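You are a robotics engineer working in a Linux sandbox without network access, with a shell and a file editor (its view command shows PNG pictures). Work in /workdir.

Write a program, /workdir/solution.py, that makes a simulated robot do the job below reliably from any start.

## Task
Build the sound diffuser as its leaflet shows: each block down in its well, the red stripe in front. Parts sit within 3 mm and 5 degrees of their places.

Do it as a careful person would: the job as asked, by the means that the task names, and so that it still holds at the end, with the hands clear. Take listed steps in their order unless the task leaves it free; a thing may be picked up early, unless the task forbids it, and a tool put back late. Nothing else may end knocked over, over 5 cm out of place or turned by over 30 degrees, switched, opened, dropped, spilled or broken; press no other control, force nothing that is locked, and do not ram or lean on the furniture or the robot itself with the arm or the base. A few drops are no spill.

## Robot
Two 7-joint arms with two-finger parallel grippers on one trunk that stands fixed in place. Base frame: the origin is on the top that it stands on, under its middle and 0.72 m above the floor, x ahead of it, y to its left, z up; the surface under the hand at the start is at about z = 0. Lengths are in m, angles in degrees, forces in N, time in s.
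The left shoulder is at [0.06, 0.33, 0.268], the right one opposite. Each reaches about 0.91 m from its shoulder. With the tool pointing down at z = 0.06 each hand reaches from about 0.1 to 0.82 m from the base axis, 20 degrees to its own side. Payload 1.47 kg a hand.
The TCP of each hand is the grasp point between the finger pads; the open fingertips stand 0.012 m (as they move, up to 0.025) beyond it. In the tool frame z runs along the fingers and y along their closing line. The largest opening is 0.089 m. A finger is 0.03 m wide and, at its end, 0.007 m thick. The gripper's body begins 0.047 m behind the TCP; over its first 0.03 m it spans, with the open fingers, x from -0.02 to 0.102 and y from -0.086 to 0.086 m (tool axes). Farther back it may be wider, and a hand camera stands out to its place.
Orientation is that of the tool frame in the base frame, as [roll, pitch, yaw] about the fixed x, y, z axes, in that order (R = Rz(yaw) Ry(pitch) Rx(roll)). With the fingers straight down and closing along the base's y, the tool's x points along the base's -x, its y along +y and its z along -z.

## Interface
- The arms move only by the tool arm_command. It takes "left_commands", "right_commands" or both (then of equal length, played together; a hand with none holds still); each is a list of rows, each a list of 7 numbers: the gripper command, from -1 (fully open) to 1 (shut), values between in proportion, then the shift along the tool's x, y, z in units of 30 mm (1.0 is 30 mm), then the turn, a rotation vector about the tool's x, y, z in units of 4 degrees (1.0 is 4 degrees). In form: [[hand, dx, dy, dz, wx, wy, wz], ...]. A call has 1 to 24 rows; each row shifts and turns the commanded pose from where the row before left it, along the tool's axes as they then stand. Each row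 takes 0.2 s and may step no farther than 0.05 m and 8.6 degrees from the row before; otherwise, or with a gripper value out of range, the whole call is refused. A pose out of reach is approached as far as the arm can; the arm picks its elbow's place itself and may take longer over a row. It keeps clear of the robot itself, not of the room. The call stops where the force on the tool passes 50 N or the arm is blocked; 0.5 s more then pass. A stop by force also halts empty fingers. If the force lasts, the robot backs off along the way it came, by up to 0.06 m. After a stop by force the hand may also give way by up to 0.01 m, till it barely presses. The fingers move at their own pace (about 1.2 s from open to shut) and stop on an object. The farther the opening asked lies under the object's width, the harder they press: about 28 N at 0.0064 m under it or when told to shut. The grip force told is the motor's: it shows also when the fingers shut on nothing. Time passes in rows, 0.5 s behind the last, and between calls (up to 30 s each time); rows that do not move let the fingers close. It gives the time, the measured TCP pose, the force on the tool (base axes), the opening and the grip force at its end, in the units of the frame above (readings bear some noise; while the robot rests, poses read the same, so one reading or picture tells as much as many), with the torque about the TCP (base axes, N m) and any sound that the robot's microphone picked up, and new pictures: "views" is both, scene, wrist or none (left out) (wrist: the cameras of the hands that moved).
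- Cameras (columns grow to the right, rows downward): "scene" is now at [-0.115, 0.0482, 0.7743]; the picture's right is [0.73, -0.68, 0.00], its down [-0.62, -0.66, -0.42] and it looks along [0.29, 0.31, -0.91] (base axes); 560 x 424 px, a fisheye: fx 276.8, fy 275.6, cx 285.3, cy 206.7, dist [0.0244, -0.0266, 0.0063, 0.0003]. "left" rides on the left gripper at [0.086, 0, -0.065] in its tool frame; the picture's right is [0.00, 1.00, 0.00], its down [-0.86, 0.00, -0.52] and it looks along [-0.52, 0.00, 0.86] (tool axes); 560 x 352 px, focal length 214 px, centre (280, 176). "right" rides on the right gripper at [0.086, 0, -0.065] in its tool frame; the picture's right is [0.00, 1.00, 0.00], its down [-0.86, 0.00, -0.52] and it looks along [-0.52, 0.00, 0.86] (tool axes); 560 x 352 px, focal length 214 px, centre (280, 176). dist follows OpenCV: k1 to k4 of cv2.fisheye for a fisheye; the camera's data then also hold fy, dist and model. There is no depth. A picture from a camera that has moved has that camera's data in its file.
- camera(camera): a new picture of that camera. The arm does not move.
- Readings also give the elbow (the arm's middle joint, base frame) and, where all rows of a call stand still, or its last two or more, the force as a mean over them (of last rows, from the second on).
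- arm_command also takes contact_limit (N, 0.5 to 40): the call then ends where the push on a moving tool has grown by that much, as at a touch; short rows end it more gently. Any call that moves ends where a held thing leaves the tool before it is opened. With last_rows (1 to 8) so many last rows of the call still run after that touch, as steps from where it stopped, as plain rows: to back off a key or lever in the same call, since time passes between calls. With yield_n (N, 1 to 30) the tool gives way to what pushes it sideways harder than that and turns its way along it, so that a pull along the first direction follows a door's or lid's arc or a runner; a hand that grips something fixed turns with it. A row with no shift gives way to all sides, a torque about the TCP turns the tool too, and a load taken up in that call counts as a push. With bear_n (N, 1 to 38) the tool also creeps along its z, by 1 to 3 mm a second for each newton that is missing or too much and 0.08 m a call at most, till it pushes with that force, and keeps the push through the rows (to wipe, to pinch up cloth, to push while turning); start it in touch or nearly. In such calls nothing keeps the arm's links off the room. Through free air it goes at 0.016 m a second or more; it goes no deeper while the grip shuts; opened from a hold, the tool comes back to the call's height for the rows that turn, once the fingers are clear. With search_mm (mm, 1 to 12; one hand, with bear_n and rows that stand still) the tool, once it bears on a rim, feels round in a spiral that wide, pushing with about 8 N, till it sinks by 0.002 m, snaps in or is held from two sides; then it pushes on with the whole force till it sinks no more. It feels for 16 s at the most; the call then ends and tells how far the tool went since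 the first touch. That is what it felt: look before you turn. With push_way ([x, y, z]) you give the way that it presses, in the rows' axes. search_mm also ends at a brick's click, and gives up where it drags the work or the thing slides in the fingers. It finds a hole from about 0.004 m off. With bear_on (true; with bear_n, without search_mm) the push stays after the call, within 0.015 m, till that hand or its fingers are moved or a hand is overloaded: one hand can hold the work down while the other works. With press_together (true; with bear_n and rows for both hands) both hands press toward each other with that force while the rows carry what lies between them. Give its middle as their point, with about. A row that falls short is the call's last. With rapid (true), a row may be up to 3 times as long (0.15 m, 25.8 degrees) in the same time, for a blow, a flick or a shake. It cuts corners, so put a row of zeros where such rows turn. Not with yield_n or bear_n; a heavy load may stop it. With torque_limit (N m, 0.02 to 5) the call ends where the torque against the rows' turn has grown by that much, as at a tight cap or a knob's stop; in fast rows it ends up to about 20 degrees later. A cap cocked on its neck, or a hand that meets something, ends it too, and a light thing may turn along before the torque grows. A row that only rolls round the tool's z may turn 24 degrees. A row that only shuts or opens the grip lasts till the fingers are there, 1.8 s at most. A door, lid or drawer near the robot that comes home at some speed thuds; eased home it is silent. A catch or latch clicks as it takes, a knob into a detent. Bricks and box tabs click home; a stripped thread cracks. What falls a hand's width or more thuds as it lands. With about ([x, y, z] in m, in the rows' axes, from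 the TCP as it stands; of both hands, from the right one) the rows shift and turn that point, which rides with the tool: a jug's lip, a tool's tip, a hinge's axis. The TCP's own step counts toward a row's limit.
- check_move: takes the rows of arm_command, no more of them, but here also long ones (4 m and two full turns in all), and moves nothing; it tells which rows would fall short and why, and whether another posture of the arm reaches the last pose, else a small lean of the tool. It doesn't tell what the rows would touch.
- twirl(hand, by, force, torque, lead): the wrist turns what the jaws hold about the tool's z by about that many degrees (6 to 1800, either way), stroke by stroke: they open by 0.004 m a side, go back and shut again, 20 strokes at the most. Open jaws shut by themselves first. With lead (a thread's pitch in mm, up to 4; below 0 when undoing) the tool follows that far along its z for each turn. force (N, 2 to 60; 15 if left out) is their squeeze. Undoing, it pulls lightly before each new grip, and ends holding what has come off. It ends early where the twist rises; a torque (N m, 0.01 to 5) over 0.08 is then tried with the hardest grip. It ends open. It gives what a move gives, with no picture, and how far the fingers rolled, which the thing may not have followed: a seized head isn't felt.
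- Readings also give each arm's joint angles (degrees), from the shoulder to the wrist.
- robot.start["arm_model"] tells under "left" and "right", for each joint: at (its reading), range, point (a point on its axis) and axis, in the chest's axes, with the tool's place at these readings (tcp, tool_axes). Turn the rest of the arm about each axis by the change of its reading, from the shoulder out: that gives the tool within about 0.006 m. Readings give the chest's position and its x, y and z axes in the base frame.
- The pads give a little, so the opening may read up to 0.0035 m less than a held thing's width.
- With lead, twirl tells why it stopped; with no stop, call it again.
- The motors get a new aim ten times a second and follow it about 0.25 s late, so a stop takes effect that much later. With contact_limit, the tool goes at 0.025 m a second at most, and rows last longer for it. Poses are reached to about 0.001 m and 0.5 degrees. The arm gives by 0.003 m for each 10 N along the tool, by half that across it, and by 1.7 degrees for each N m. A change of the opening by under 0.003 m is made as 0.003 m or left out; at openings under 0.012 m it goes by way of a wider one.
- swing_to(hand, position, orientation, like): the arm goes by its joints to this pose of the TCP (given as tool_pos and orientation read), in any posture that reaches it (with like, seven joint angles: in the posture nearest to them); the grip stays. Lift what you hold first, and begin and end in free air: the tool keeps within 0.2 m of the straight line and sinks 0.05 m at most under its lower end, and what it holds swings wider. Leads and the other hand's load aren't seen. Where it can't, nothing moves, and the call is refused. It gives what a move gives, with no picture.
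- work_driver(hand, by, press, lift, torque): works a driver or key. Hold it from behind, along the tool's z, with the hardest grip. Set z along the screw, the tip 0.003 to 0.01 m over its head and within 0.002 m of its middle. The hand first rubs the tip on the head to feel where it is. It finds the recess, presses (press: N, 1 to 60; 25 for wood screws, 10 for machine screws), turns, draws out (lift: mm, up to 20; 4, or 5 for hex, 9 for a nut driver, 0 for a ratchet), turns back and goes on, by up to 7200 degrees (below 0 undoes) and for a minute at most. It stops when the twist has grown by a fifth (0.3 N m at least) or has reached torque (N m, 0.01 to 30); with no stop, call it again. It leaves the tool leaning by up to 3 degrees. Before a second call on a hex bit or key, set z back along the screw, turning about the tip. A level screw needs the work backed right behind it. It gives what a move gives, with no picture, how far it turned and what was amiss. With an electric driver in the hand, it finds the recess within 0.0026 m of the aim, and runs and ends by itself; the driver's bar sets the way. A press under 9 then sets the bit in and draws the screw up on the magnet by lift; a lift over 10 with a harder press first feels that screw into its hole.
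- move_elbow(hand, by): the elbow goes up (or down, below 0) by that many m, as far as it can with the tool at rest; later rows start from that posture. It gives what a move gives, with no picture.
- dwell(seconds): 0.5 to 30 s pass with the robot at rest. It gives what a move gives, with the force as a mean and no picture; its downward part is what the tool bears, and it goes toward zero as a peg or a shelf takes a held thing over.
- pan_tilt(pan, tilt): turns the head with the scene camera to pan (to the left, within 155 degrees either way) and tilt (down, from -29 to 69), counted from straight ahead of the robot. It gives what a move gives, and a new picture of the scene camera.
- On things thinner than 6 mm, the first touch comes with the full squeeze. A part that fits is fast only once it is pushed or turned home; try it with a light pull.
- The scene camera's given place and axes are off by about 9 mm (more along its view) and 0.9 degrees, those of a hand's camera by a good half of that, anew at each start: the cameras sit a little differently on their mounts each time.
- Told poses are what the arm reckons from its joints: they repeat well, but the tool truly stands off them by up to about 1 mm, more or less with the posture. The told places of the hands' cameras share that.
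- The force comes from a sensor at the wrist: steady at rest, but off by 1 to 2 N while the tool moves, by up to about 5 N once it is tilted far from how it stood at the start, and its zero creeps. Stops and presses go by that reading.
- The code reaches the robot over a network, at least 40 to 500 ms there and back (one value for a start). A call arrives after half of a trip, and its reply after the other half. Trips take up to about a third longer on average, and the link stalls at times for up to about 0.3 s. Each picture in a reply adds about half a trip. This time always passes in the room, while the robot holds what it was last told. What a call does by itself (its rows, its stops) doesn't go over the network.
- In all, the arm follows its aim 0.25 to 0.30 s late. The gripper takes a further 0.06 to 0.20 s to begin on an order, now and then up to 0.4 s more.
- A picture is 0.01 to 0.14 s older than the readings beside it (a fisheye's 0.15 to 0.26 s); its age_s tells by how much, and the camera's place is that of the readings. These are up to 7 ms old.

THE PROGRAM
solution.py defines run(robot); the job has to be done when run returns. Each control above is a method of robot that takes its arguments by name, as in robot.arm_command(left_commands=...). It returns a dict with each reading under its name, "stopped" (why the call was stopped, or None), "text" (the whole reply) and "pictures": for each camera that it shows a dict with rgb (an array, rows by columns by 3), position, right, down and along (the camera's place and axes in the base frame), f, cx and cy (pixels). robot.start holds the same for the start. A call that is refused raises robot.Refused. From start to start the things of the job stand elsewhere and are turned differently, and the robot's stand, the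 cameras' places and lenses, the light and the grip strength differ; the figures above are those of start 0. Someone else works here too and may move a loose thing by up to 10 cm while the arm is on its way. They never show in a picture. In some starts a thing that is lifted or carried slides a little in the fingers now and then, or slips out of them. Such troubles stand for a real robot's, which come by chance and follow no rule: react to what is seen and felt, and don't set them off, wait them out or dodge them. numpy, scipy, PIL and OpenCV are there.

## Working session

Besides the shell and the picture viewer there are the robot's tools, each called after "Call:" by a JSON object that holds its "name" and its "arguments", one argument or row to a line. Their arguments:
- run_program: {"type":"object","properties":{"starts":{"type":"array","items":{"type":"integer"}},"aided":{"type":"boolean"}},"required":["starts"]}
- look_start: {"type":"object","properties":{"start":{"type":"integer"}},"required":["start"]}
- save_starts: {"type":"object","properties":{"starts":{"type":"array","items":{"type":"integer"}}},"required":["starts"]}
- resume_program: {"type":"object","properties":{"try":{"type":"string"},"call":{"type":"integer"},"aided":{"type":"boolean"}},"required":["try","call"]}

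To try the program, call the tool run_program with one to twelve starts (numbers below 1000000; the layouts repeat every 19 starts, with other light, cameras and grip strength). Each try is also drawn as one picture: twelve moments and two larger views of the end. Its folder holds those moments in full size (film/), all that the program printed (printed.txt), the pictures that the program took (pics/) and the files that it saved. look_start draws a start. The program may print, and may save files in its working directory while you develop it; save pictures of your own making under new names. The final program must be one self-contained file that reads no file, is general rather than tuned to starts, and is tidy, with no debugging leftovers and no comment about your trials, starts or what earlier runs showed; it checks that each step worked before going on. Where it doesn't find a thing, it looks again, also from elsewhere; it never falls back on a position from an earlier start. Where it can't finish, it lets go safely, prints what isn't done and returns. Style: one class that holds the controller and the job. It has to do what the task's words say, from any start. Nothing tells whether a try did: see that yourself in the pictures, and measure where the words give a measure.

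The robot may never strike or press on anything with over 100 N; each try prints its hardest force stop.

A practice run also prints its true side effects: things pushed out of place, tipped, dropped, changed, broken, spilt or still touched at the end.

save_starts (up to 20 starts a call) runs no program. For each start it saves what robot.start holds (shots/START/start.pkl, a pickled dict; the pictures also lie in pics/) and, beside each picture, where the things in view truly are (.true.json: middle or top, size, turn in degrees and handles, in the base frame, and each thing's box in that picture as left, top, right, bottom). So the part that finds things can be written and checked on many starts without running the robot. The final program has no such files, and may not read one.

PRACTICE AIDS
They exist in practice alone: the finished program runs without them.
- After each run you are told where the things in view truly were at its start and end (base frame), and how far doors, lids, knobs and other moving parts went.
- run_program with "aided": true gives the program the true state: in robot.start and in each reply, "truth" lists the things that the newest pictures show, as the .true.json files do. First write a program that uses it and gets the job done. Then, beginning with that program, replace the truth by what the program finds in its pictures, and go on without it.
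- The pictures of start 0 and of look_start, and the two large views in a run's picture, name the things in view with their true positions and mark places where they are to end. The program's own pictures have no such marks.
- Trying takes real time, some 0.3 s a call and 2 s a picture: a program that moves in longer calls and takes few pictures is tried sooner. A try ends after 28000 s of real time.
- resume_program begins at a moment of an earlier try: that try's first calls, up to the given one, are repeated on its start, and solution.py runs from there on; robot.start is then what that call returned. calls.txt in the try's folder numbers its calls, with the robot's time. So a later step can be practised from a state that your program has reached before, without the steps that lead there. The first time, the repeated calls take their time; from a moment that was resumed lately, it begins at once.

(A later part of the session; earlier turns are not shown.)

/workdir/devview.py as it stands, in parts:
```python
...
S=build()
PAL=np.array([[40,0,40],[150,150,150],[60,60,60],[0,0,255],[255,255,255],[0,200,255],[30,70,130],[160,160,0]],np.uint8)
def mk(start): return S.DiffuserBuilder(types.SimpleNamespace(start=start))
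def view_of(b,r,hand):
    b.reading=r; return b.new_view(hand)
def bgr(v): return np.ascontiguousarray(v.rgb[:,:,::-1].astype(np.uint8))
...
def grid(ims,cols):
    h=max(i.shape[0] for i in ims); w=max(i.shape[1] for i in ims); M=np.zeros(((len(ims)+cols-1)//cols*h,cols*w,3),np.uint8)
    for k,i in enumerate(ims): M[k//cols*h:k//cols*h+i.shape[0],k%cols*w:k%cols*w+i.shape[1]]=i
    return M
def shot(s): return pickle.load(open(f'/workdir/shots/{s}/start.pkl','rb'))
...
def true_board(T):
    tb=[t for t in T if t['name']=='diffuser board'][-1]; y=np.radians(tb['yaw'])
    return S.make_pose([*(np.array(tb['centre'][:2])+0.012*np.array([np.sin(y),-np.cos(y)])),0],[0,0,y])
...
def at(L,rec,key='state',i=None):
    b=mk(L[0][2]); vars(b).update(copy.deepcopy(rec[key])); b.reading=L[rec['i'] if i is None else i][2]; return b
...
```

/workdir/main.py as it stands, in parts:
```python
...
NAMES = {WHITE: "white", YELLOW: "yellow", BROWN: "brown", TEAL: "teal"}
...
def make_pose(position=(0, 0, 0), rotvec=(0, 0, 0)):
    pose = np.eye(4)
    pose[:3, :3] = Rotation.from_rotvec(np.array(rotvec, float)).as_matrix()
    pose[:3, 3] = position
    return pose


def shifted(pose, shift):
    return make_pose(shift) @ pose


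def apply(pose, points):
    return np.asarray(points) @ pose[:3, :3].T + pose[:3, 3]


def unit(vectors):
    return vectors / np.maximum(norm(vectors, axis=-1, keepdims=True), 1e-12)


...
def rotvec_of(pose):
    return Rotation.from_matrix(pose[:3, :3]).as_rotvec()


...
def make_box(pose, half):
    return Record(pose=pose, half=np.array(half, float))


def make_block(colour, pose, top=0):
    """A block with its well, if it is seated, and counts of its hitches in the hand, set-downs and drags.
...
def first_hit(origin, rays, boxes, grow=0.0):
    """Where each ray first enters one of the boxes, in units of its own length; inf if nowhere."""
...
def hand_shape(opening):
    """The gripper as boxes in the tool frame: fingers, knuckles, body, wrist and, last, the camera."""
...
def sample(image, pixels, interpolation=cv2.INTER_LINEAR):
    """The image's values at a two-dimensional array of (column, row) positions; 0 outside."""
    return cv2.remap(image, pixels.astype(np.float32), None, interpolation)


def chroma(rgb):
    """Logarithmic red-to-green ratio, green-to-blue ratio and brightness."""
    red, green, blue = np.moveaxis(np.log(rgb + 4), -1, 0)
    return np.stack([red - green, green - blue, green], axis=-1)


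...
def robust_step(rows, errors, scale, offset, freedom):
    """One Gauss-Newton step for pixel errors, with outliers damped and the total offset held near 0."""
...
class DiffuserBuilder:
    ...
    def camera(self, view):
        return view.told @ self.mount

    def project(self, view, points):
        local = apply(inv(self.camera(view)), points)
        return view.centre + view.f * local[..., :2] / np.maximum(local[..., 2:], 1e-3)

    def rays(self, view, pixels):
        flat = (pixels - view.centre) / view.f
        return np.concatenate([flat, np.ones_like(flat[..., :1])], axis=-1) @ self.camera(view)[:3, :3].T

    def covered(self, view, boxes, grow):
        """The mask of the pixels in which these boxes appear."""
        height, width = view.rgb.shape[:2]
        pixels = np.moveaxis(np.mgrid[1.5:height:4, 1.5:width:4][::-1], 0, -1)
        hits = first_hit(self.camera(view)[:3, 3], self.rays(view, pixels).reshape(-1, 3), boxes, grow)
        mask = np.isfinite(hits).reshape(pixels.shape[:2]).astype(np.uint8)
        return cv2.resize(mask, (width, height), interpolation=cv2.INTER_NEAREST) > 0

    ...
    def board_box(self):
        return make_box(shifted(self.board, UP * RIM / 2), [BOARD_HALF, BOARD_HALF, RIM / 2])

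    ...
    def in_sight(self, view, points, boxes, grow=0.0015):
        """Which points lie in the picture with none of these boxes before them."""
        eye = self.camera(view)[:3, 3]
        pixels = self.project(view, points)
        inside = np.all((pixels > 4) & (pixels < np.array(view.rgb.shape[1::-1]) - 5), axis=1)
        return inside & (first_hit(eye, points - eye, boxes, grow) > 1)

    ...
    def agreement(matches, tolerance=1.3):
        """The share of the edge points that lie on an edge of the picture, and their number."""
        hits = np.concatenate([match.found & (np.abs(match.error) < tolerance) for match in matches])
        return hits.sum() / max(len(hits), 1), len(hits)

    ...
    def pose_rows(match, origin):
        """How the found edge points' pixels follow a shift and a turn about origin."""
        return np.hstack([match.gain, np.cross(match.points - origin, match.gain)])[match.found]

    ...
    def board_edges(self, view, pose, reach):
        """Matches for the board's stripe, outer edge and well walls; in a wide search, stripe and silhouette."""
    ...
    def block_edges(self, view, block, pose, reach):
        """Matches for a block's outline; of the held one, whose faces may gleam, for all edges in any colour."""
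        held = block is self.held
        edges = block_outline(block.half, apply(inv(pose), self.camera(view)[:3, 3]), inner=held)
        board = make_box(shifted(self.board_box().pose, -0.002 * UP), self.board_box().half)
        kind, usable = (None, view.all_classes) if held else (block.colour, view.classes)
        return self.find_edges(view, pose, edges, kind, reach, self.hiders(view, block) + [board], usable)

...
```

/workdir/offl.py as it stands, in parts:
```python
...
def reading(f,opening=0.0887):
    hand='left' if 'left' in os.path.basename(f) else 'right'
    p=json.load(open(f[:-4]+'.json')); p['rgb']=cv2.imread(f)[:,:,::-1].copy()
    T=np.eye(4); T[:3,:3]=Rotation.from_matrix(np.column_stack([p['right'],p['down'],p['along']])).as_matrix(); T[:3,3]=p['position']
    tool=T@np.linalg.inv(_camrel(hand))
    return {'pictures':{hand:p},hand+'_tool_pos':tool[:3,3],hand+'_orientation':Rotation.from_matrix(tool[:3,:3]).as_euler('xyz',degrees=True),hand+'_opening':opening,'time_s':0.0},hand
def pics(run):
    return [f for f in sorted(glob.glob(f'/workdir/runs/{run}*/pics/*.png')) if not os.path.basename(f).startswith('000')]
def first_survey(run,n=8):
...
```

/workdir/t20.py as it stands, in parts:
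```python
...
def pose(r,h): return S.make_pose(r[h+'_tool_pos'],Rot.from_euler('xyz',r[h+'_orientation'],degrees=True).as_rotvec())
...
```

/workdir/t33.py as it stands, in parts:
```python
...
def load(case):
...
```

View /workdir/tmp.png

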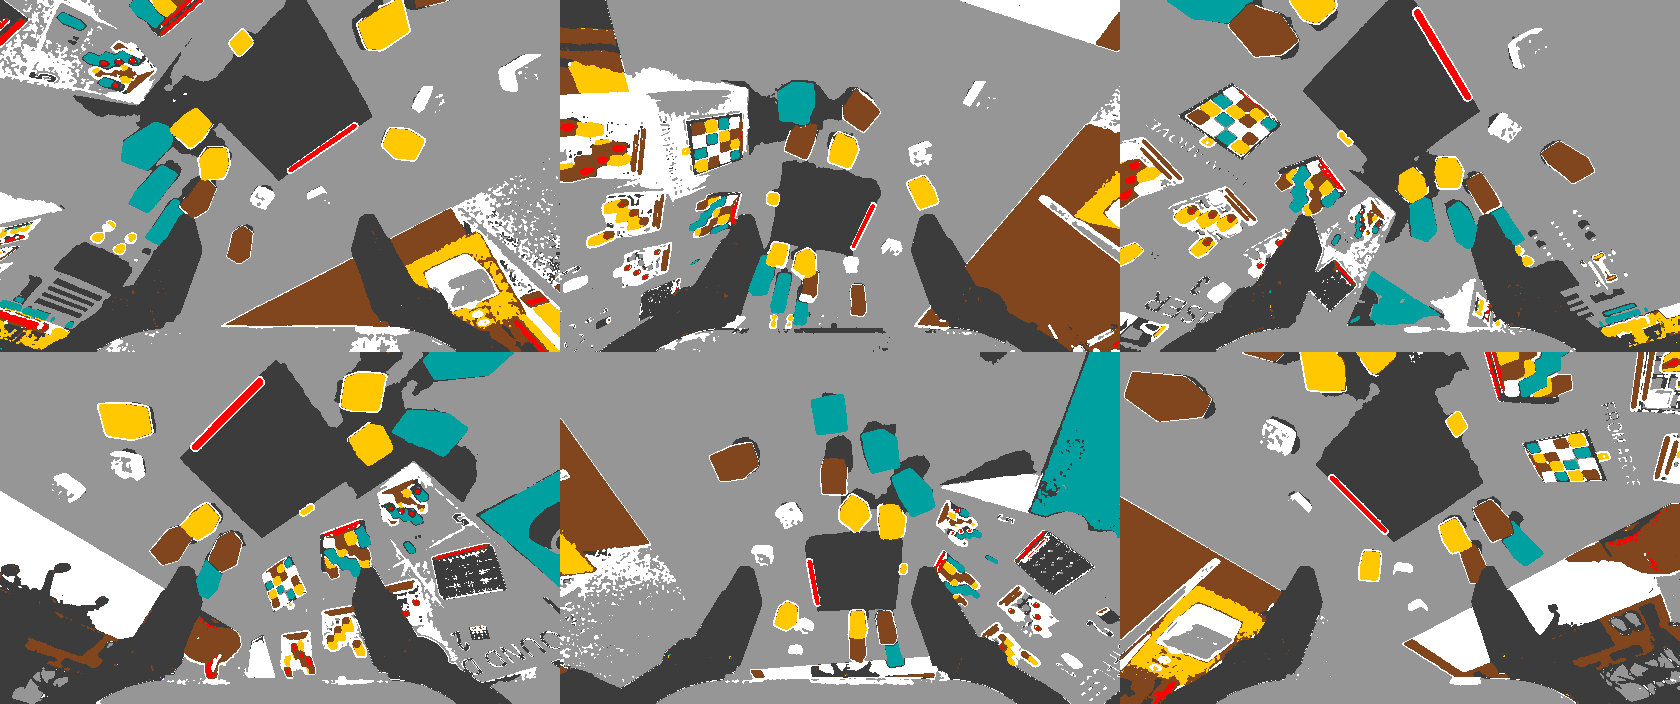

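Call:
{"name": "save_starts", "arguments": {
  "starts": [1000,1001,1002,1003,1004,1005,1006,1007,1008,1009,2000,2001,2002,2003,2004,2005,2006,2007,2008,2009]
}}

```text
shots/1000: start.pkl, pics/000_scene.true.json, pics/000_right.true.json, pics/000_left.true.json
shots/1001: start.pkl, pics/000_scene.true.json, pics/000_right.true.json, pics/000_left.true.json
shots/1002: start.pkl, pics/000_scene.true.json, pics/000_right.true.json, pics/000_left.true.json
shots/1003: start.pkl, pics/000_scene.true.json, pics/000_right.true.json, pics/000_left.true.json
shots/1004: start.pkl, pics/000_scene.true.json, pics/000_right.true.json, pics/000_left.true.json
shots/1005: start.pkl, pics/000_scene.true.json, pics/000_right.true.json, pics/000_left.true.json
shots/1006: start.pkl, pics/000_scene.true.json, pics/000_right.true.json, pics/000_left.true.json
shots/1007: start.pkl, pics/000_scene.true.json, pics/000_right.true.json, pics/000_left.true.json
shots/1008: start.pkl, pics/000_scene.true.json, pics/000_right.true.json, pics/000_left.true.json
shots/1009: start.pkl, pics/000_scene.true.json, pics/000_right.true.json, pics/000_left.true.json
shots/2000: start.pkl, pics/000_scene.true.json, pics/000_right.true.json, pics/000_left.true.json
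shots/2001: start.pkl, pics/000_scene.true.json, pics/000_right.true.json, pics/000_left.true.json
shots/2002: start.pkl, pics/000_scene.true.json, pics/000_right.true.json, pics/000_left.true.json
shots/2003: start.pkl, pics/000_scene.true.json, pics/000_right.true.json, pics/000_left.true.json
shots/2004: start.pkl, pics/000_scene.true.json, pics/000_right.true.json, pics/000_left.true.json
shots/2005: start.pkl, pics/000_scene.true.json, pics/000_right.true.json, pics/000_left.true.json
shots/2006: start.pkl, pics/000_scene.true.json, pics/000_right.true.json, pics/000_left.true.json
shots/2007: start.pkl, pics/000_scene.true.json, pics/000_right.true.json, pics/000_left.true.json
shots/2008: start.pkl, pics/000_scene.true.json, pics/000_right.true.json, pics/000_left.true.json
shots/2009: start.pkl, pics/000_scene.true.json, pics/000_right.true.json, pics/000_left.true.json
```

Call:
{"name": "save_starts", "arguments": {
  "starts": [2010,2011,2012,2013,2014,2015,2016,2017,2018,2019,2020,2021,2022,2023,2024,2025,2026,2027,2028,2029]
}}

```text
shots/2010: start.pkl, pics/000_scene.true.json, pics/000_right.true.json, pics/000_left.true.json
shots/2011: start.pkl, pics/000_scene.true.json, pics/000_right.true.json, pics/000_left.true.json
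shots/2012: start.pkl, pics/000_scene.true.json, pics/000_right.true.json, pics/000_left.true.json
shots/2013: start.pkl, pics/000_scene.true.json, pics/000_right.true.json, pics/000_left.true.json
shots/2014: start.pkl, pics/000_scene.true.json, pics/000_right.true.json, pics/000_left.true.json
shots/2015: start.pkl, pics/000_scene.true.json, pics/000_right.true.json, pics/000_left.true.json
shots/2016: start.pkl, pics/000_scene.true.json, pics/000_right.true.json, pics/000_left.true.json
shots/2017: start.pkl, pics/000_scene.true.json, pics/000_right.true.json, pics/000_left.true.json
shots/2018: start.pkl, pics/000_scene.true.json, pics/000_right.true.json, pics/000_left.true.json
shots/2019: start.pkl, pics/000_scene.true.json, pics/000_right.true.json, pics/000_left.true.json
shots/2020: start.pkl, pics/000_scene.true.json, pics/000_right.true.json, pics/000_left.true.json
shots/2021: start.pkl, pics/000_scene.true.json, pics/000_right.true.json, pics/000_left.true.json
shots/2022: start.pkl, pics/000_scene.true.json, pics/000_right.true.json, pics/000_left.true.json
shots/2023: start.pkl, pics/000_scene.true.json, pics/000_right.true.json, pics/000_left.true.json
shots/2024: start.pkl, pics/000_scene.true.json, pics/000_right.true.json, pics/000_left.true.json
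shots/2025: start.pkl, pics/000_scene.true.json, pics/000_right.true.json, pics/000_left.true.json
shots/2026: start.pkl, pics/000_scene.true.json, pics/000_right.true.json, pics/000_left.true.json
shots/2027: start.pkl, pics/000_scene.true.json, pics/000_right.true.json, pics/000_left.true.json
shots/2028: start.pkl, pics/000_scene.true.json, pics/000_right.true.json, pics/000_left.true.json
shots/2029: start.pkl, pics/000_scene.true.json, pics/000_right.true.json, pics/000_left.true.json
```

Call:
{"name": "save_starts", "arguments": {
  "starts": [2030,2031,2032,2033,2034,2035,2036,2037,2038,2039,2040,2041,2042,2043,2044,2045,2046,2047,2048,2049]
}}

```text
shots/2030: start.pkl, pics/000_scene.true.json, pics/000_right.true.json, pics/000_left.true.json
shots/2031: start.pkl, pics/000_scene.true.json, pics/000_right.true.json, pics/000_left.true.json
shots/2032: start.pkl, pics/000_scene.true.json, pics/000_right.true.json, pics/000_left.true.json
shots/2033: start.pkl, pics/000_scene.true.json, pics/000_right.true.json, pics/000_left.true.json
shots/2034: start.pkl, pics/000_scene.true.json, pics/000_right.true.json, pics/000_left.true.json
shots/2035: start.pkl, pics/000_scene.true.json, pics/000_right.true.json, pics/000_left.true.json
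shots/2036: start.pkl, pics/000_scene.true.json, pics/000_right.true.json, pics/000_left.true.json
shots/2037: start.pkl, pics/000_scene.true.json, pics/000_right.true.json, pics/000_left.true.json
shots/2038: start.pkl, pics/000_scene.true.json, pics/000_right.true.json, pics/000_left.true.json
shots/2039: start.pkl, pics/000_scene.true.json, pics/000_right.true.json, pics/000_left.true.json
shots/2040: start.pkl, pics/000_scene.true.json, pics/000_right.true.json, pics/000_left.true.json
shots/2041: start.pkl, pics/000_scene.true.json, pics/000_right.true.json, pics/000_left.true.json
shots/2042: start.pkl, pics/000_scene.true.json, pics/000_right.true.json, pics/000_left.true.json
shots/2043: start.pkl, pics/000_scene.true.json, pics/000_right.true.json, pics/000_left.true.json
shots/2044: start.pkl, pics/000_scene.true.json, pics/000_right.true.json, pics/000_left.true.json
shots/2045: start.pkl, pics/000_scene.true.json, pics/000_right.true.json, pics/000_left.true.json
shots/2046: start.pkl, pics/000_scene.true.json, pics/000_right.true.json, pics/000_left.true.json
shots/2047: start.pkl, pics/000_scene.true.json, pics/000_right.true.json, pics/000_left.true.json
shots/2048: start.pkl, pics/000_scene.true.json, pics/000_right.true.json, pics/000_left.true.json
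shots/2049: start.pkl, pics/000_scene.true.json, pics/000_right.true.json, pics/000_left.true.json
```

Call:
{"name": "save_starts", "arguments": {
  "starts": [2050,2051,2052,2053,2054,2055,2056,2057,2058,2059,2060,2061,2062,2063,2064,2065,2066,2067,2068,2069]
}}

```text
shots/2050: start.pkl, pics/000_scene.true.json, pics/000_right.true.json, pics/000_left.true.json
shots/2051: start.pkl, pics/000_scene.true.json, pics/000_right.true.json, pics/000_left.true.json
shots/2052: start.pkl, pics/000_scene.true.json, pics/000_right.true.json, pics/000_left.true.json
shots/2053: start.pkl, pics/000_scene.true.json, pics/000_right.true.json, pics/000_left.true.json
shots/2054: start.pkl, pics/000_scene.true.json, pics/000_right.true.json, pics/000_left.true.json
shots/2055: start.pkl, pics/000_scene.true.json, pics/000_right.true.json, pics/000_left.true.json
shots/2056: start.pkl, pics/000_scene.true.json, pics/000_right.true.json, pics/000_left.true.json
shots/2057: start.pkl, pics/000_scene.true.json, pics/000_right.true.json, pics/000_left.true.json
shots/2058: start.pkl, pics/000_scene.true.json, pics/000_right.true.json, pics/000_left.true.json
shots/2059: start.pkl, pics/000_scene.true.json, pics/000_right.true.json, pics/000_left.true.json
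shots/2060: start.pkl, pics/000_scene.true.json, pics/000_right.true.json, pics/000_left.true.json
shots/2061: start.pkl, pics/000_scene.true.json, pics/000_right.true.json, pics/000_left.true.json
shots/2062: start.pkl, pics/000_scene.true.json, pics/000_right.true.json, pics/000_left.true.json
shots/2063: start.pkl, pics/000_scene.true.json, pics/000_right.true.json, pics/000_left.true.json
shots/2064: start.pkl, pics/000_scene.true.json, pics/000_right.true.json, pics/000_left.true.json
shots/2065: start.pkl, pics/000_scene.true.json, pics/000_right.true.json, pics/000_left.true.json
shots/2066: start.pkl, pics/000_scene.true.json, pics/000_right.true.json, pics/000_left.true.json
shots/2067: start.pkl, pics/000_scene.true.json, pics/000_right.true.json, pics/000_left.true.json
shots/2068: start.pkl, pics/000_scene.true.json, pics/000_right.true.json, pics/000_left.true.json
shots/2069: start.pkl, pics/000_scene.true.json, pics/000_right.true.json, pics/000_left.true.json
```

Call:
{"name": "save_starts", "arguments": {
  "starts": [2070,2071,2072,2073,2074,2075,2076,2077,2078,2079,2080,2081,2082,2083,2084,2085,2086,2087,2088,2089]
}}

```text
shots/2070: start.pkl, pics/000_scene.true.json, pics/000_right.true.json, pics/000_left.true.json
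shots/2071: start.pkl, pics/000_scene.true.json, pics/000_right.true.json, pics/000_left.true.json
shots/2072: start.pkl, pics/000_scene.true.json, pics/000_right.true.json, pics/000_left.true.json
shots/2073: start.pkl, pics/000_scene.true.json, pics/000_right.true.json, pics/000_left.true.json
shots/2074: start.pkl, pics/000_scene.true.json, pics/000_right.true.json, pics/000_left.true.json
shots/2075: start.pkl, pics/000_scene.true.json, pics/000_right.true.json, pics/000_left.true.json
shots/2076: start.pkl, pics/000_scene.true.json, pics/000_right.true.json, pics/000_left.true.json
shots/2077: start.pkl, pics/000_scene.true.json, pics/000_right.true.json, pics/000_left.true.json
shots/2078: start.pkl, pics/000_scene.true.json, pics/000_right.true.json, pics/000_left.true.json
shots/2079: start.pkl, pics/000_scene.true.json, pics/000_right.true.json, pics/000_left.true.json
shots/2080: start.pkl, pics/000_scene.true.json, pics/000_right.true.json, pics/000_left.true.json
shots/2081: start.pkl, pics/000_scene.true.json, pics/000_right.true.json, pics/000_left.true.json
shots/2082: start.pkl, pics/000_scene.true.json, pics/000_right.true.json, pics/000_left.true.json
shots/2083: start.pkl, pics/000_scene.true.json, pics/000_right.true.json, pics/000_left.true.json
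shots/2084: start.pkl, pics/000_scene.true.json, pics/000_right.true.json, pics/000_left.true.json
shots/2085: start.pkl, pics/000_scene.true.json, pics/000_right.true.json, pics/000_left.true.json
shots/2086: start.pkl, pics/000_scene.true.json, pics/000_right.true.json, pics/000_left.true.json
shots/2087: start.pkl, pics/000_scene.true.json, pics/000_right.true.json, pics/000_left.true.json
shots/2088: start.pkl, pics/000_scene.true.json, pics/000_right.true.json, pics/000_left.true.json
shots/2089: start.pkl, pics/000_scene.true.json, pics/000_right.true.json, pics/000_left.true.json
```

```bash
cd /workdir; python3 -c "
import json; t=json.load(open('shots/1007/pics/000_left.true.json')); print(str(t)[:700])"; ls shots | wc -l
```

```text
{'time_s': 0.0, 'things': [{'name': 'diffuser board', 'centre': [0.484, 0.367, 0.019], 'size': [0.2, 0.224, 0.038], 'yaw': 87.0, 'tilt': 0, 'foot_top_z': [0.0, 0.038], 'box': [130, 55, 281, 199]}, {'name': 'white diffuser block', 'centre': [0.693, 0.285, 0.015], 'size': [0.04, 0.04, 0.03], 'yaw': 169.0, 'tilt': 0, 'foot_top_z': [0.0, 0.03], 'box': [192, 215, 204, 238]}, {'name': 'white diffuser block', 'centre': [0.655, 0.55, 0.015], 'size': [0.04, 0.04, 0.03], 'yaw': 127.0, 'tilt': 0, 'foot_top_z': [0.0, 0.03], 'box': [304, 199, 332, 228]}, {'name': 'white diffuser block', 'centre': [0.609, 0.195, 0.015], 'size': [0.04, 0.04, 0.03], 'yaw': 108.0, 'tilt': 0, 'foot_top_z': [0.0, 0.03], 'box':
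119
```

```bash
cd /workdir; cat > app.py <<'EOF'
from devview import *
import os, itertools
COL={'white':S.WHITE,'yellow':S.YELLOW,'brown':S.BROWN,'teal':S.TEAL}
STARTS=sorted(int(x) for x in os.listdir('shots'))
def things(s):
    T={}
    for f in glob.glob(f'shots/{s}/pics/*.true.json'):
        for t in json.load(open(f))['things']: T[(t['name'],tuple(t['centre']))]=t
    return list(T.values())
def setup(s):
    st=shot(s); T=things(s); b=mk(st); board=true_board(T)
    K=[S.make_block(COL[t['name'].split()[0]],S.make_pose(t['centre'],[0,0,np.radians(t['yaw'])])) for t in T if 'diffuser block' in t['name']]
    return st,b,board,K
def faces(b,v,K,board):
    """(colour, is top, pixels) for faces in sight"""
    eye=b.camera(v)[:3,3]; out=[]
    for k in K:
        for ax,sg in ((2,1),(0,1),(0,-1),(1,1),(1,-1)):
            n=k.pose[:3,ax]*sg; c=k.pose[:3,3]+n*k.half[ax]
            if S.unit(eye-c)@n<0.4: continue
            o=[i for i in range(3) if i!=ax]; P=np.array([c+k.pose[:3,o[0]]*k.half[o[0]]*u+k.pose[:3,o[1]]*k.half[o[1]]*w for u in(-.2,0,.2) for w in(-.2,0,.2)])
            if np.linalg.norm(c-eye)>0.5: continue
            if not b.in_sight(v,P,[x for x in K if x is not k]+[b.board_box()]+[S.make_box(v.tool@p.pose,p.half) for p in S.hand_shape(0.0887)[:-1]],0.008).all(): continue
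            out.append((k.colour,ax==2,b.project(v,P)))
    return out
if __name__=='__main__':
    D=[]
    for s in STARTS:
        st,b,board,K=setup(s); b.board=board
        for h in S.HANDS:
            v=view_of(b,st,h); rgb=cv2.GaussianBlur(v.rgb,(0,0),0.8)
            tab=(v.classes==S.TABLE)&b.covered(v,[S.make_box(board,[.4,.3,.001])],0)
            if tab.sum()<5000: continue
            grey=np.median(rgb[tab],axis=0); noise=np.median(np.abs(v.rgb-cv2.GaussianBlur(v.rgb,(0,0),1.5))[tab])
            F=[(c,t,np.median(S.sample(rgb,px[None])[0],axis=0),np.mean(S.sample(v.all_classes,px[None],cv2.INTER_NEAREST)==c)) for c,t,px in faces(b,v,K,board)]
            D.append(dict(s=s,h=h,grey=grey,noise=noise,F=F,p=np.percentile(rgb[tab][:,1],[5,95,99.5])))
    pickle.dump(D,open('tmp/app.pkl','wb'))
EOF
python3 app.py; python3 - <<'EOF'
from devview import *
D=pickle.load(open('tmp/app.pkl','rb'))
G=np.array([d['grey'] for d in D]); print(len(D),'table G pct',np.percentile(G[:,1],[0,2,10,50,90,98,100]),'cast',np.percentile(S.chroma(G)[:,:2],[0,2,50,98,100],axis=0).T,'noise',np.percentile([d['noise'] for d in D],[0,50,98,100]))
for c in S.NAMES:
  for top in (True,False):
    X=np.array([np.append(S.chroma(f[2])-S.chroma(d['grey']),f[3]) for d in D for f in d['F'] if f[0]==c and f[1]==top])
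    print(S.NAMES[c],'top' if top else 'side',len(X),'ok %.3f'%(X[:,3]>.7).mean(),*[np.percentile(X[:,i],[1,5,50,95,99]).round(2) for i in range(3)])
for d in sorted(D,key=lambda d:-d['grey'][1])[:22]:
    W=[f for f in d['F'] if f[0]==S.WHITE and f[1]]
    print(d['s'],d['h'],d['grey'].round(0),d['p'].round(0),'%.1f'%d['noise'],[(f[2].round(0).astype(int).tolist(),round(f[3],1)) for f in W[:2]])
EOF
```

```text
238 table G pct [ 67.4801  78.2129  90.2452 117.5618 148.0077 162.4097 182.9476] cast [[-0.0621 -0.0305  0.0436  0.1105  0.1976]
 [-0.0864 -0.0659  0.007   0.0874  0.1349]] noise [0.5492 0.9639 1.7563 1.8698]
white top 191 ok 0.984 [-0.03 -0.    0.02  0.06  0.06] [0.03 0.04 0.07 0.11 0.11] [0.32 0.37 0.49 0.63 0.67]
white side 157 ok 0.898 [0.02 0.03 0.06 0.1  0.12] [0.02 0.06 0.11 0.15 0.16] [-0.89 -0.77 -0.35  0.02  0.26]
yellow top 524 ok 1.000 [0.12 0.15 0.21 0.31 0.33] [0.41 0.48 0.56 0.63 0.65] [0.11 0.14 0.24 0.36 0.4 ]
yellow side 298 ok 0.977 [0.21 0.3  0.33 0.37 0.39] [0.29 0.6  0.68 0.76 0.79] [-1.29 -1.08 -0.67 -0.3  -0.2 ]
brown top 415 ok 0.993 [0.22 0.24 0.31 0.38 0.4 ] [0.1  0.12 0.18 0.25 0.28] [-0.71 -0.64 -0.52 -0.33 -0.27]
brown side 222 ok 0.991 [0.27 0.34 0.43 0.51 0.52] [0.16 0.21 0.3  0.39 0.41] [-2.   -1.86 -1.44 -1.21 -1.15]
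teal top 384 ok 1.000 [-0.49 -0.47 -0.4  -0.29 -0.26] [-0.02 -0.01 -0.01  0.    0.  ] [-0.28 -0.22 -0.1   0.06  0.14]
teal side 133 ok 0.992 [-0.65 -0.61 -0.54 -0.44 -0.4 ] [-0.02 -0.02  0.01  0.05  0.07] [-1.27 -1.19 -0.91 -0.68 -0.49]
2084 right [185. 183. 181.] [137. 233. 247.] 0.9 []
2044 left [183. 174. 169.] [123. 211. 251.] 1.8 []
1007 right [186. 172. 160.] [121. 224. 242.] 0.9 []
2084 left [178. 170. 163.] [124. 210. 236.] 1.3 [([247, 235, 218], np.float64(0.0)), ([244, 231, 213], np.float64(1.0))]
2050 left [165. 169. 182.] [115. 191. 203.] 1.0 []
2016 left [168. 160. 161.] [112. 210. 215.] 1.4 []
2054 left [166. 160. 158.] [117. 198. 206.] 1.6 []
2065 left [172. 156. 150.] [110. 180. 194.] 1.4 [([253, 247, 222], np.float64(1.0)), ([254, 230, 207], np.float64(1.0))]
2054 right [159. 156. 159.] [115. 180. 207.] 0.8 [([234, 229, 225], np.float64(1.0))]
2000 right [166. 155. 148.] [106. 211. 218.] 1.5 [([240, 221, 199], np.float64(1.0))]
2018 left [178. 155. 142.] [108. 205. 229.] 0.9 []
1007 left [161. 154. 145.] [111. 178. 197.] 1.2 [([241, 229, 211], np.float64(0.9)), ([233, 222, 203], np.float64(1.0))]
1001 right [165. 154. 150.] [110. 175. 181.] 0.7 [([243, 225, 209], np.float64(1.0))]
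2004 left [157. 152. 160.] [115. 166. 173.] 1.0 []
2034 left [170. 152. 140.] [111. 196. 205.] 1.0 []
2080 left [153. 151. 152.] [108. 185. 199.] 0.9 []
7 left [156. 151. 152.] [112. 171. 186.] 1.1 []
1003 left [159. 150. 144.] [107. 195. 199.] 0.8 [([244, 229, 210], np.float64(1.0))]
2038 left [146. 150. 158.] [111. 166. 175.] 0.9 [([237, 234, 224], np.float64(1.0))]
2013 left [164. 150. 141.] [105. 206. 209.] 1.1 [([251, 231, 209], np.float64(1.0))]
2 left [150. 149. 153.] [110. 178. 201.] 1.0 []
2075 left [167. 149. 136.] [107. 201. 219.] 1.0 []
```

```bash
cd /workdir; python3 - <<'EOF'
from offl import *
from app import *
b,V,ok,lf=first_survey('023_start1007'); _,_,board,K=setup(1007)
for v in V[:8]:
    rgb=cv2.GaussianBlur(v.rgb,(0,0),0.8); tab=(v.classes==S.TABLE)&b.covered(v,[S.make_box(board,[.4,.3,.001])],0); grey=np.median(rgb[tab],axis=0)
    print('grey',grey.round(0),np.percentile(rgb[tab][:,1],[5,60,95]).round(0),[(int(t),np.median(S.sample(rgb,px[None])[0],axis=0).round(0).astype(int).tolist(),(S.chroma(np.median(S.sample(rgb,px[None])[0],axis=0))-S.chroma(grey)).round(2).tolist()) for c,t,px in faces(b,v,K,board) if c==S.WHITE][:3])
D=pickle.load(open('tmp/app.pkl','rb'))
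ims=[]
for s,h in [(2084,'left'),(2044,'left'),(2018,'left')]+[(d['s'],d['h']) for d in sorted(D,key=lambda d:d['grey'][1])[:3]]:
    st,b,board,K=setup(s); b.board=board; v=view_of(b,st,h); ims+=[np.vstack([bgr(v)[:280],PAL[v.all_classes][:280]])]; print(s,h)
cv2.imwrite('tmp.png',grid(ims,3))
EOF
```

```text
grey [170. 163. 154.] [117. 168. 183.] [(1, [247, 235, 217], [0.009999999776482582, 0.019999999552965164, 0.36000001430511475]), (0, [101, 89, 76], [0.07999999821186066, 0.10000000149011612, -0.5799999833106995]), (1, [243, 231, 213], [0.0, 0.019999999552965164, 0.3400000035762787])]
grey [166. 159. 151.] [119. 162. 174.] [(1, [236, 224, 206], [0.009999999776482582, 0.029999999329447746, 0.33000001311302185]), (0, [106, 94, 79], [0.07000000029802322, 0.10999999940395355, -0.5099999904632568]), (1, [233, 222, 205], [0.009999999776482582, 0.019999999552965164, 0.3199999928474426])]
grey [160. 153. 145.] [112. 156. 175.] [(1, [229, 218, 202], [0.0, 0.019999999552965164, 0.3499999940395355]), (1, [228, 216, 198], [0.009999999776482582, 0.029999999329447746, 0.3400000035762787]), (0, [109, 96, 80], [0.07999999821186066, 0.11999999731779099, -0.46000000834465027])]
grey [168. 161. 152.] [118. 169. 178.] [(1, [244, 232, 214], [0.0, 0.019999999552965164, 0.36000001430511475]), (0, [136, 122, 101], [0.05999999865889549, 0.12999999523162842, -0.27000001072883606])]
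grey [170. 163. 154.] [118. 169. 185.] [(1, [248, 236, 218], [0.009999999776482582, 0.019999999552965164, 0.36000001430511475])]
grey [179. 171. 161.] [124. 175. 192.] [(1, [253, 241, 224], [0.0, 0.019999999552965164, 0.3400000035762787]), (0, [100, 88, 75], [0.07000000029802322, 0.10000000149011612, -0.6399999856948853]), (1, [254, 247, 226], [-0.009999999776482582, 0.029999999329447746, 0.36000001430511475])]
grey [170. 163. 154.] [120. 167. 213.] [(1, [228, 216, 199], [0.009999999776482582, 0.029999999329447746, 0.2800000011920929]), (0, [86, 74, 63], [0.10000000149011612, 0.10000000149011612, -0.7599999904632568])]
grey [167. 158. 149.] [114. 168. 180.] []
2084 left
2044 left
2018 left
2039 right
2026 right
12 left
```

View /workdir/tmp.png

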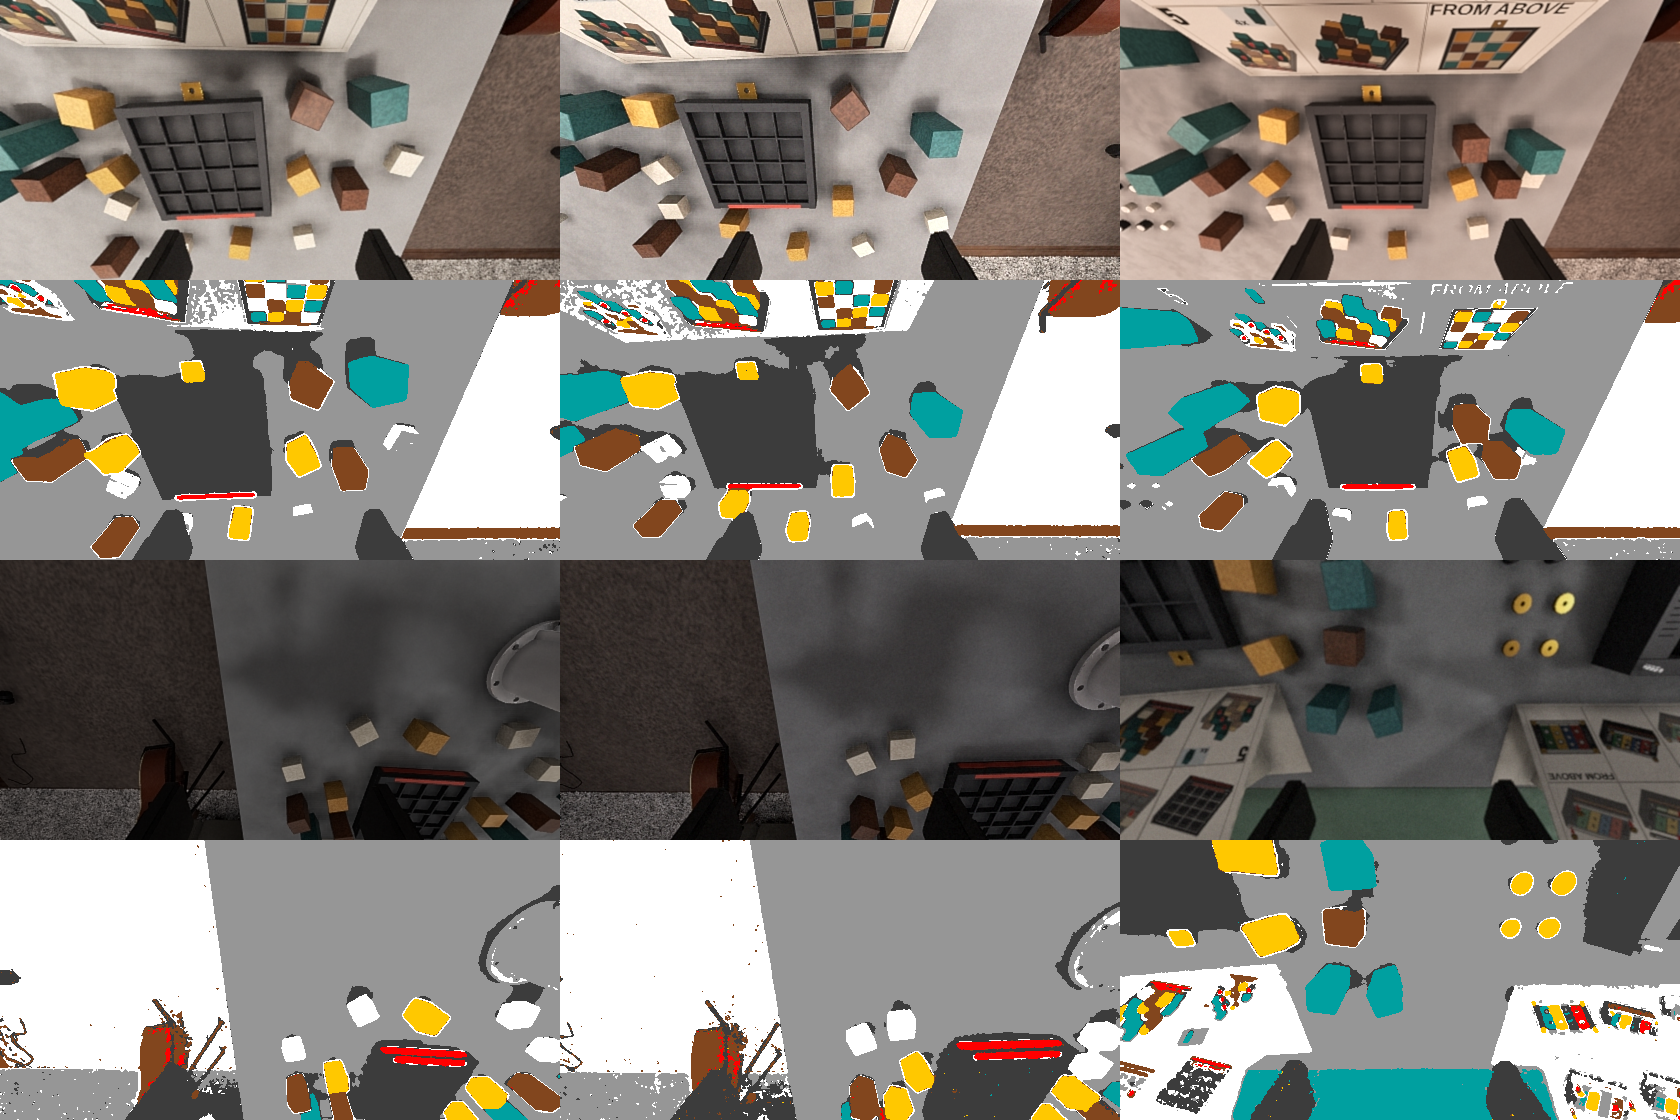

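```bash
cd /workdir; cat > lab.py <<'EOF'
from offl import *
from app import *
from scipy import ndimage
def labels(b,v,K,board,grow):
    """per pixel: 0 none, 1 table, 2 board, colour (side), colour+4 (top)"""
    H,W=v.rgb.shape[:2]; px=np.moveaxis(np.mgrid[0:H,0:W][::-1],0,-1).astype(float); R=b.rays(v,px).reshape(-1,3); eye=b.camera(v)[:3,3]
    bb=S.make_box(S.shifted(board,S.UP*S.RIM/2),[.1,.1,S.RIM/2]); tab=S.make_box(board@S.make_pose([0,.112,.019]),[.014,.014,.019])
    T=np.array([S.first_hit(eye,R,[k]) for k in K+[bb,tab]]); i=T.argmin(0); t=T.min(0); hit=np.isfinite(t)
    z=eye[2]+R[:,2]*np.where(hit,t,0); col=np.array([k.colour for k in K]+[2,0]); top=np.array([2*k.half[2] for k in K]+[9,9])
    L=np.where(hit,col[i]+4*(np.abs(z-top[i])<1e-4),0)
    g=eye+R*(-eye[2]/np.minimum(R[:,2],-1e-3))[:,None]; loc=S.apply(np.linalg.inv(board),g)
    hull=cv2.convexHull(np.float32([k.pose[:2,3] for k in K])); m=np.zeros((400,400),np.uint8); cv2.fillConvexPoly(m,((hull-board[:2,3])*400+200).astype(np.int32),1); m=cv2.dilate(m,cv2.getStructuringElement(cv2.MORPH_ELLIPSE,(33,33)))
    q=np.clip((g[:,:2]-board[:2,3])*400+200,0,399).astype(int); on=(m[q[:,1],q[:,0]]>0)&(loc[:,1]<0.13)
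    L=np.where(~hit&on,1,L).reshape(H,W)
    own=b.covered(v,[S.make_box(v.tool@p.pose,p.half) for p in S.hand_shape(0.0887)[:-1]],0.008); L[own]=0; L[np.where(hit,t,-eye[2]/np.minimum(R[:,2],-1e-3)).reshape(H,W)>0.55]=0
    k=np.ones((2*grow+1,)*2,np.uint8); L=L.astype(np.uint8); return np.where(cv2.erode(L,k)==cv2.dilate(L,k),L,0)
def refine(b,v,K,board):
    b.board=board; b.blocks=K; b.leaflet=None; mount=np.eye(4); b.mount=mount; n=0
    for reach in (10,7,5,4,3,2):
        cam=b.camera(v); M=[b.block_edges(v,k,k.pose,reach) for k in K if k.colour!=S.WHITE]+b.board_edges(v,board,reach)[:2]
        rows=np.vstack([-b.pose_rows(m,cam[:3,3])@np.kron(np.eye(2),cam[:3,:3]) for m in M]); err=np.concatenate([m.error[m.found] for m in M])
        st=S.robust_step(rows,err,max(.6,reach/4),np.r_[b.mount[:3,3],S.rotvec_of(b.mount)],S.ON_MOUNT); b.mount=b.mount@S.make_pose(st[:3],st[3:])
    return b.agreement(M)
if __name__=='__main__':
    out=[]; full={}
    for s in STARTS:
        for t in things(s): full.setdefault(s%19,{})[(t['name'],tuple(t['centre']))]=t
    def add(s,tag,r,h):
        T=list(full[s%19].values()); board=true_board(T); b=mk(shot(s)); b.board=board
        K=[S.make_block(COL[t['name'].split()[0]],S.make_pose(t['centre'],[0,0,np.radians(t['yaw'])])) for t in T if 'diffuser block' in t['name']]
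        v=view_of(b,r,h); share,n=refine(b,v,K,board)
        if share<0.6 or n<80: return
        L=labels(b,v,K,board,2)
        out.append(dict(s=s,tag=tag,h=h,r={k:(x if k!='pictures' else {h:x[h]}) for k,x in r.items() if k=='pictures' or k.startswith(h)},mount=b.mount,board=board,K=K,L=L))
    for s in STARTS:
        for h in S.HANDS: add(s,'start',shot(s),h)
    print(len(out))
    for d in sorted(glob.glob('runs/023*')+glob.glob('runs/021*')+glob.glob('runs/018*')+glob.glob('runs/017*')):
        s=int(d.split('start')[1])
        for f in pics(d[5:]+'/'[:0])[:0] or [f for f in sorted(glob.glob(d+'/pics/*.png')) if '/000' not in f][:8]:
            r,h=reading(f); add(s,f,r,h)
    print(len(out)); pickle.dump(out,open('tmp/lab.pkl','wb'))
EOF
time python3 lab.py
```

```text
237
437
real	3m43.730s
user	6m50.799s
sys	0m6.468s
```

```bash
cd /workdir; cat > lab2.py <<'EOF'
from devview import *
DS=pickle.load(open('tmp/lab.pkl','rb')); _s=shot(0)
def view(d):
    b=mk(_s); b.board=d['board']; b.mount=d['mount']; b.hand=d['h']; return b,view_of(b,d['r'],d['h'])
EOF
python3 - <<'EOF'
from lab2 import *
X=[]
for d in DS:
    b,v=view(d); L=d['L']; rgb=cv2.GaussianBlur(v.rgb,(0,0),0.8); c=S.chroma(rgb)
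    if (L==1).sum()<2000 or (L==8).sum()<60: continue
    tab=(v.classes==S.TABLE)&b.covered(v,[S.make_box(d['board'],[.4,.3,.001])],0); ref=np.r_[np.median(c[tab][:,:2],axis=0),np.percentile(c[tab][:,2],60)]; t=c-ref
    F=np.dstack([t[...,0]+t[...,1],t[...,2]])
    X.append(dict(s=d['s'],ref=ref,w=F[L==8][::5],side=F[L==4][::5],t=F[L==1][::20],ok=(v.all_classes[L==8]==S.WHITE).mean(),fp=(v.all_classes[L==1]==S.WHITE).mean()))
pickle.dump(X,open('tmp/X.pkl','wb'))
ims=[]
for lo,hi in [(0,90),(90,110),(110,130),(130,145),(145,160),(160,255)]:
    Y=[x for x in X if lo<=np.exp(x['ref'][2])-4<hi]; im=np.zeros((420,400,3),np.uint8)
    f=lambda P:(np.clip((0.9-P[:,1])*200,0,419).astype(int),np.clip((P[:,0]+.15)*800,0,399).astype(int))
    for k,ch in (('t',0),('side',1),('w',2)):
        Hh=np.zeros((420,400)); np.add.at(Hh,f(np.vstack([x[k] for x in Y])),1); im[...,ch]=np.clip(np.log1p(Hh)*110,0,255)
    P=np.array([[.09,-1],[.09,0],[.09-.18*.42,.42],[-.15,.42]]); r,c=f(P); cv2.polylines(im,[np.c_[c,r].astype(np.int32)],False,(255,255,255))
    cv2.line(im,(120,0),(120,420),(90,90,90)); cv2.line(im,(0,180),(400,180),(90,90,90))
    cv2.putText(im,f'{lo}-{hi} n={len(Y)} ok={np.mean([x["ok"] for x in Y]):.2f} fp={np.mean([x["fp"] for x in Y]):.4f}',(4,14),0,.45,(255,255,255)); ims.append(im)
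cv2.imwrite('tmp.png',grid(ims,3))
print(sorted((round(x['ok'],2),x['s'],int(np.exp(x['ref'][2])-4)) for x in X)[:30])
EOF
```

```text
[(np.float64(0.0), 1007, 173), (np.float64(0.02), 1005, 149), (np.float64(0.02), 1007, 175), (np.float64(0.05), 1007, 167), (np.float64(0.06), 1007, 178), (np.float64(0.09), 1007, 169), (np.float64(0.11), 1007, 158), (np.float64(0.16), 1007, 171), (np.float64(0.18), 2075, 156), (np.float64(0.2), 1007, 163), (np.float64(0.27), 1005, 130), (np.float64(0.3), 2084, 174), (np.float64(0.42), 2084, 187), (np.float64(0.52), 1007, 171), (np.float64(0.56), 2018, 162), (np.float64(0.72), 10, 156), (np.float64(0.72), 10, 156), (np.float64(0.82), 2044, 178), (np.float64(0.93), 1005, 136), (np.float64(0.94), 1005, 134), (np.float64(0.95), 2065, 159), (np.float64(0.96), 1005, 121), (np.float64(0.97), 1005, 135), (np.float64(0.98), 10, 154), (np.float64(0.99), 10, 153), (np.float64(0.99), 1007, 158), (np.float64(1.0), 0, 130), (np.float64(1.0), 0, 133), (np.float64(1.0), 1, 118), (np.float64(1.0), 1, 119)]
```

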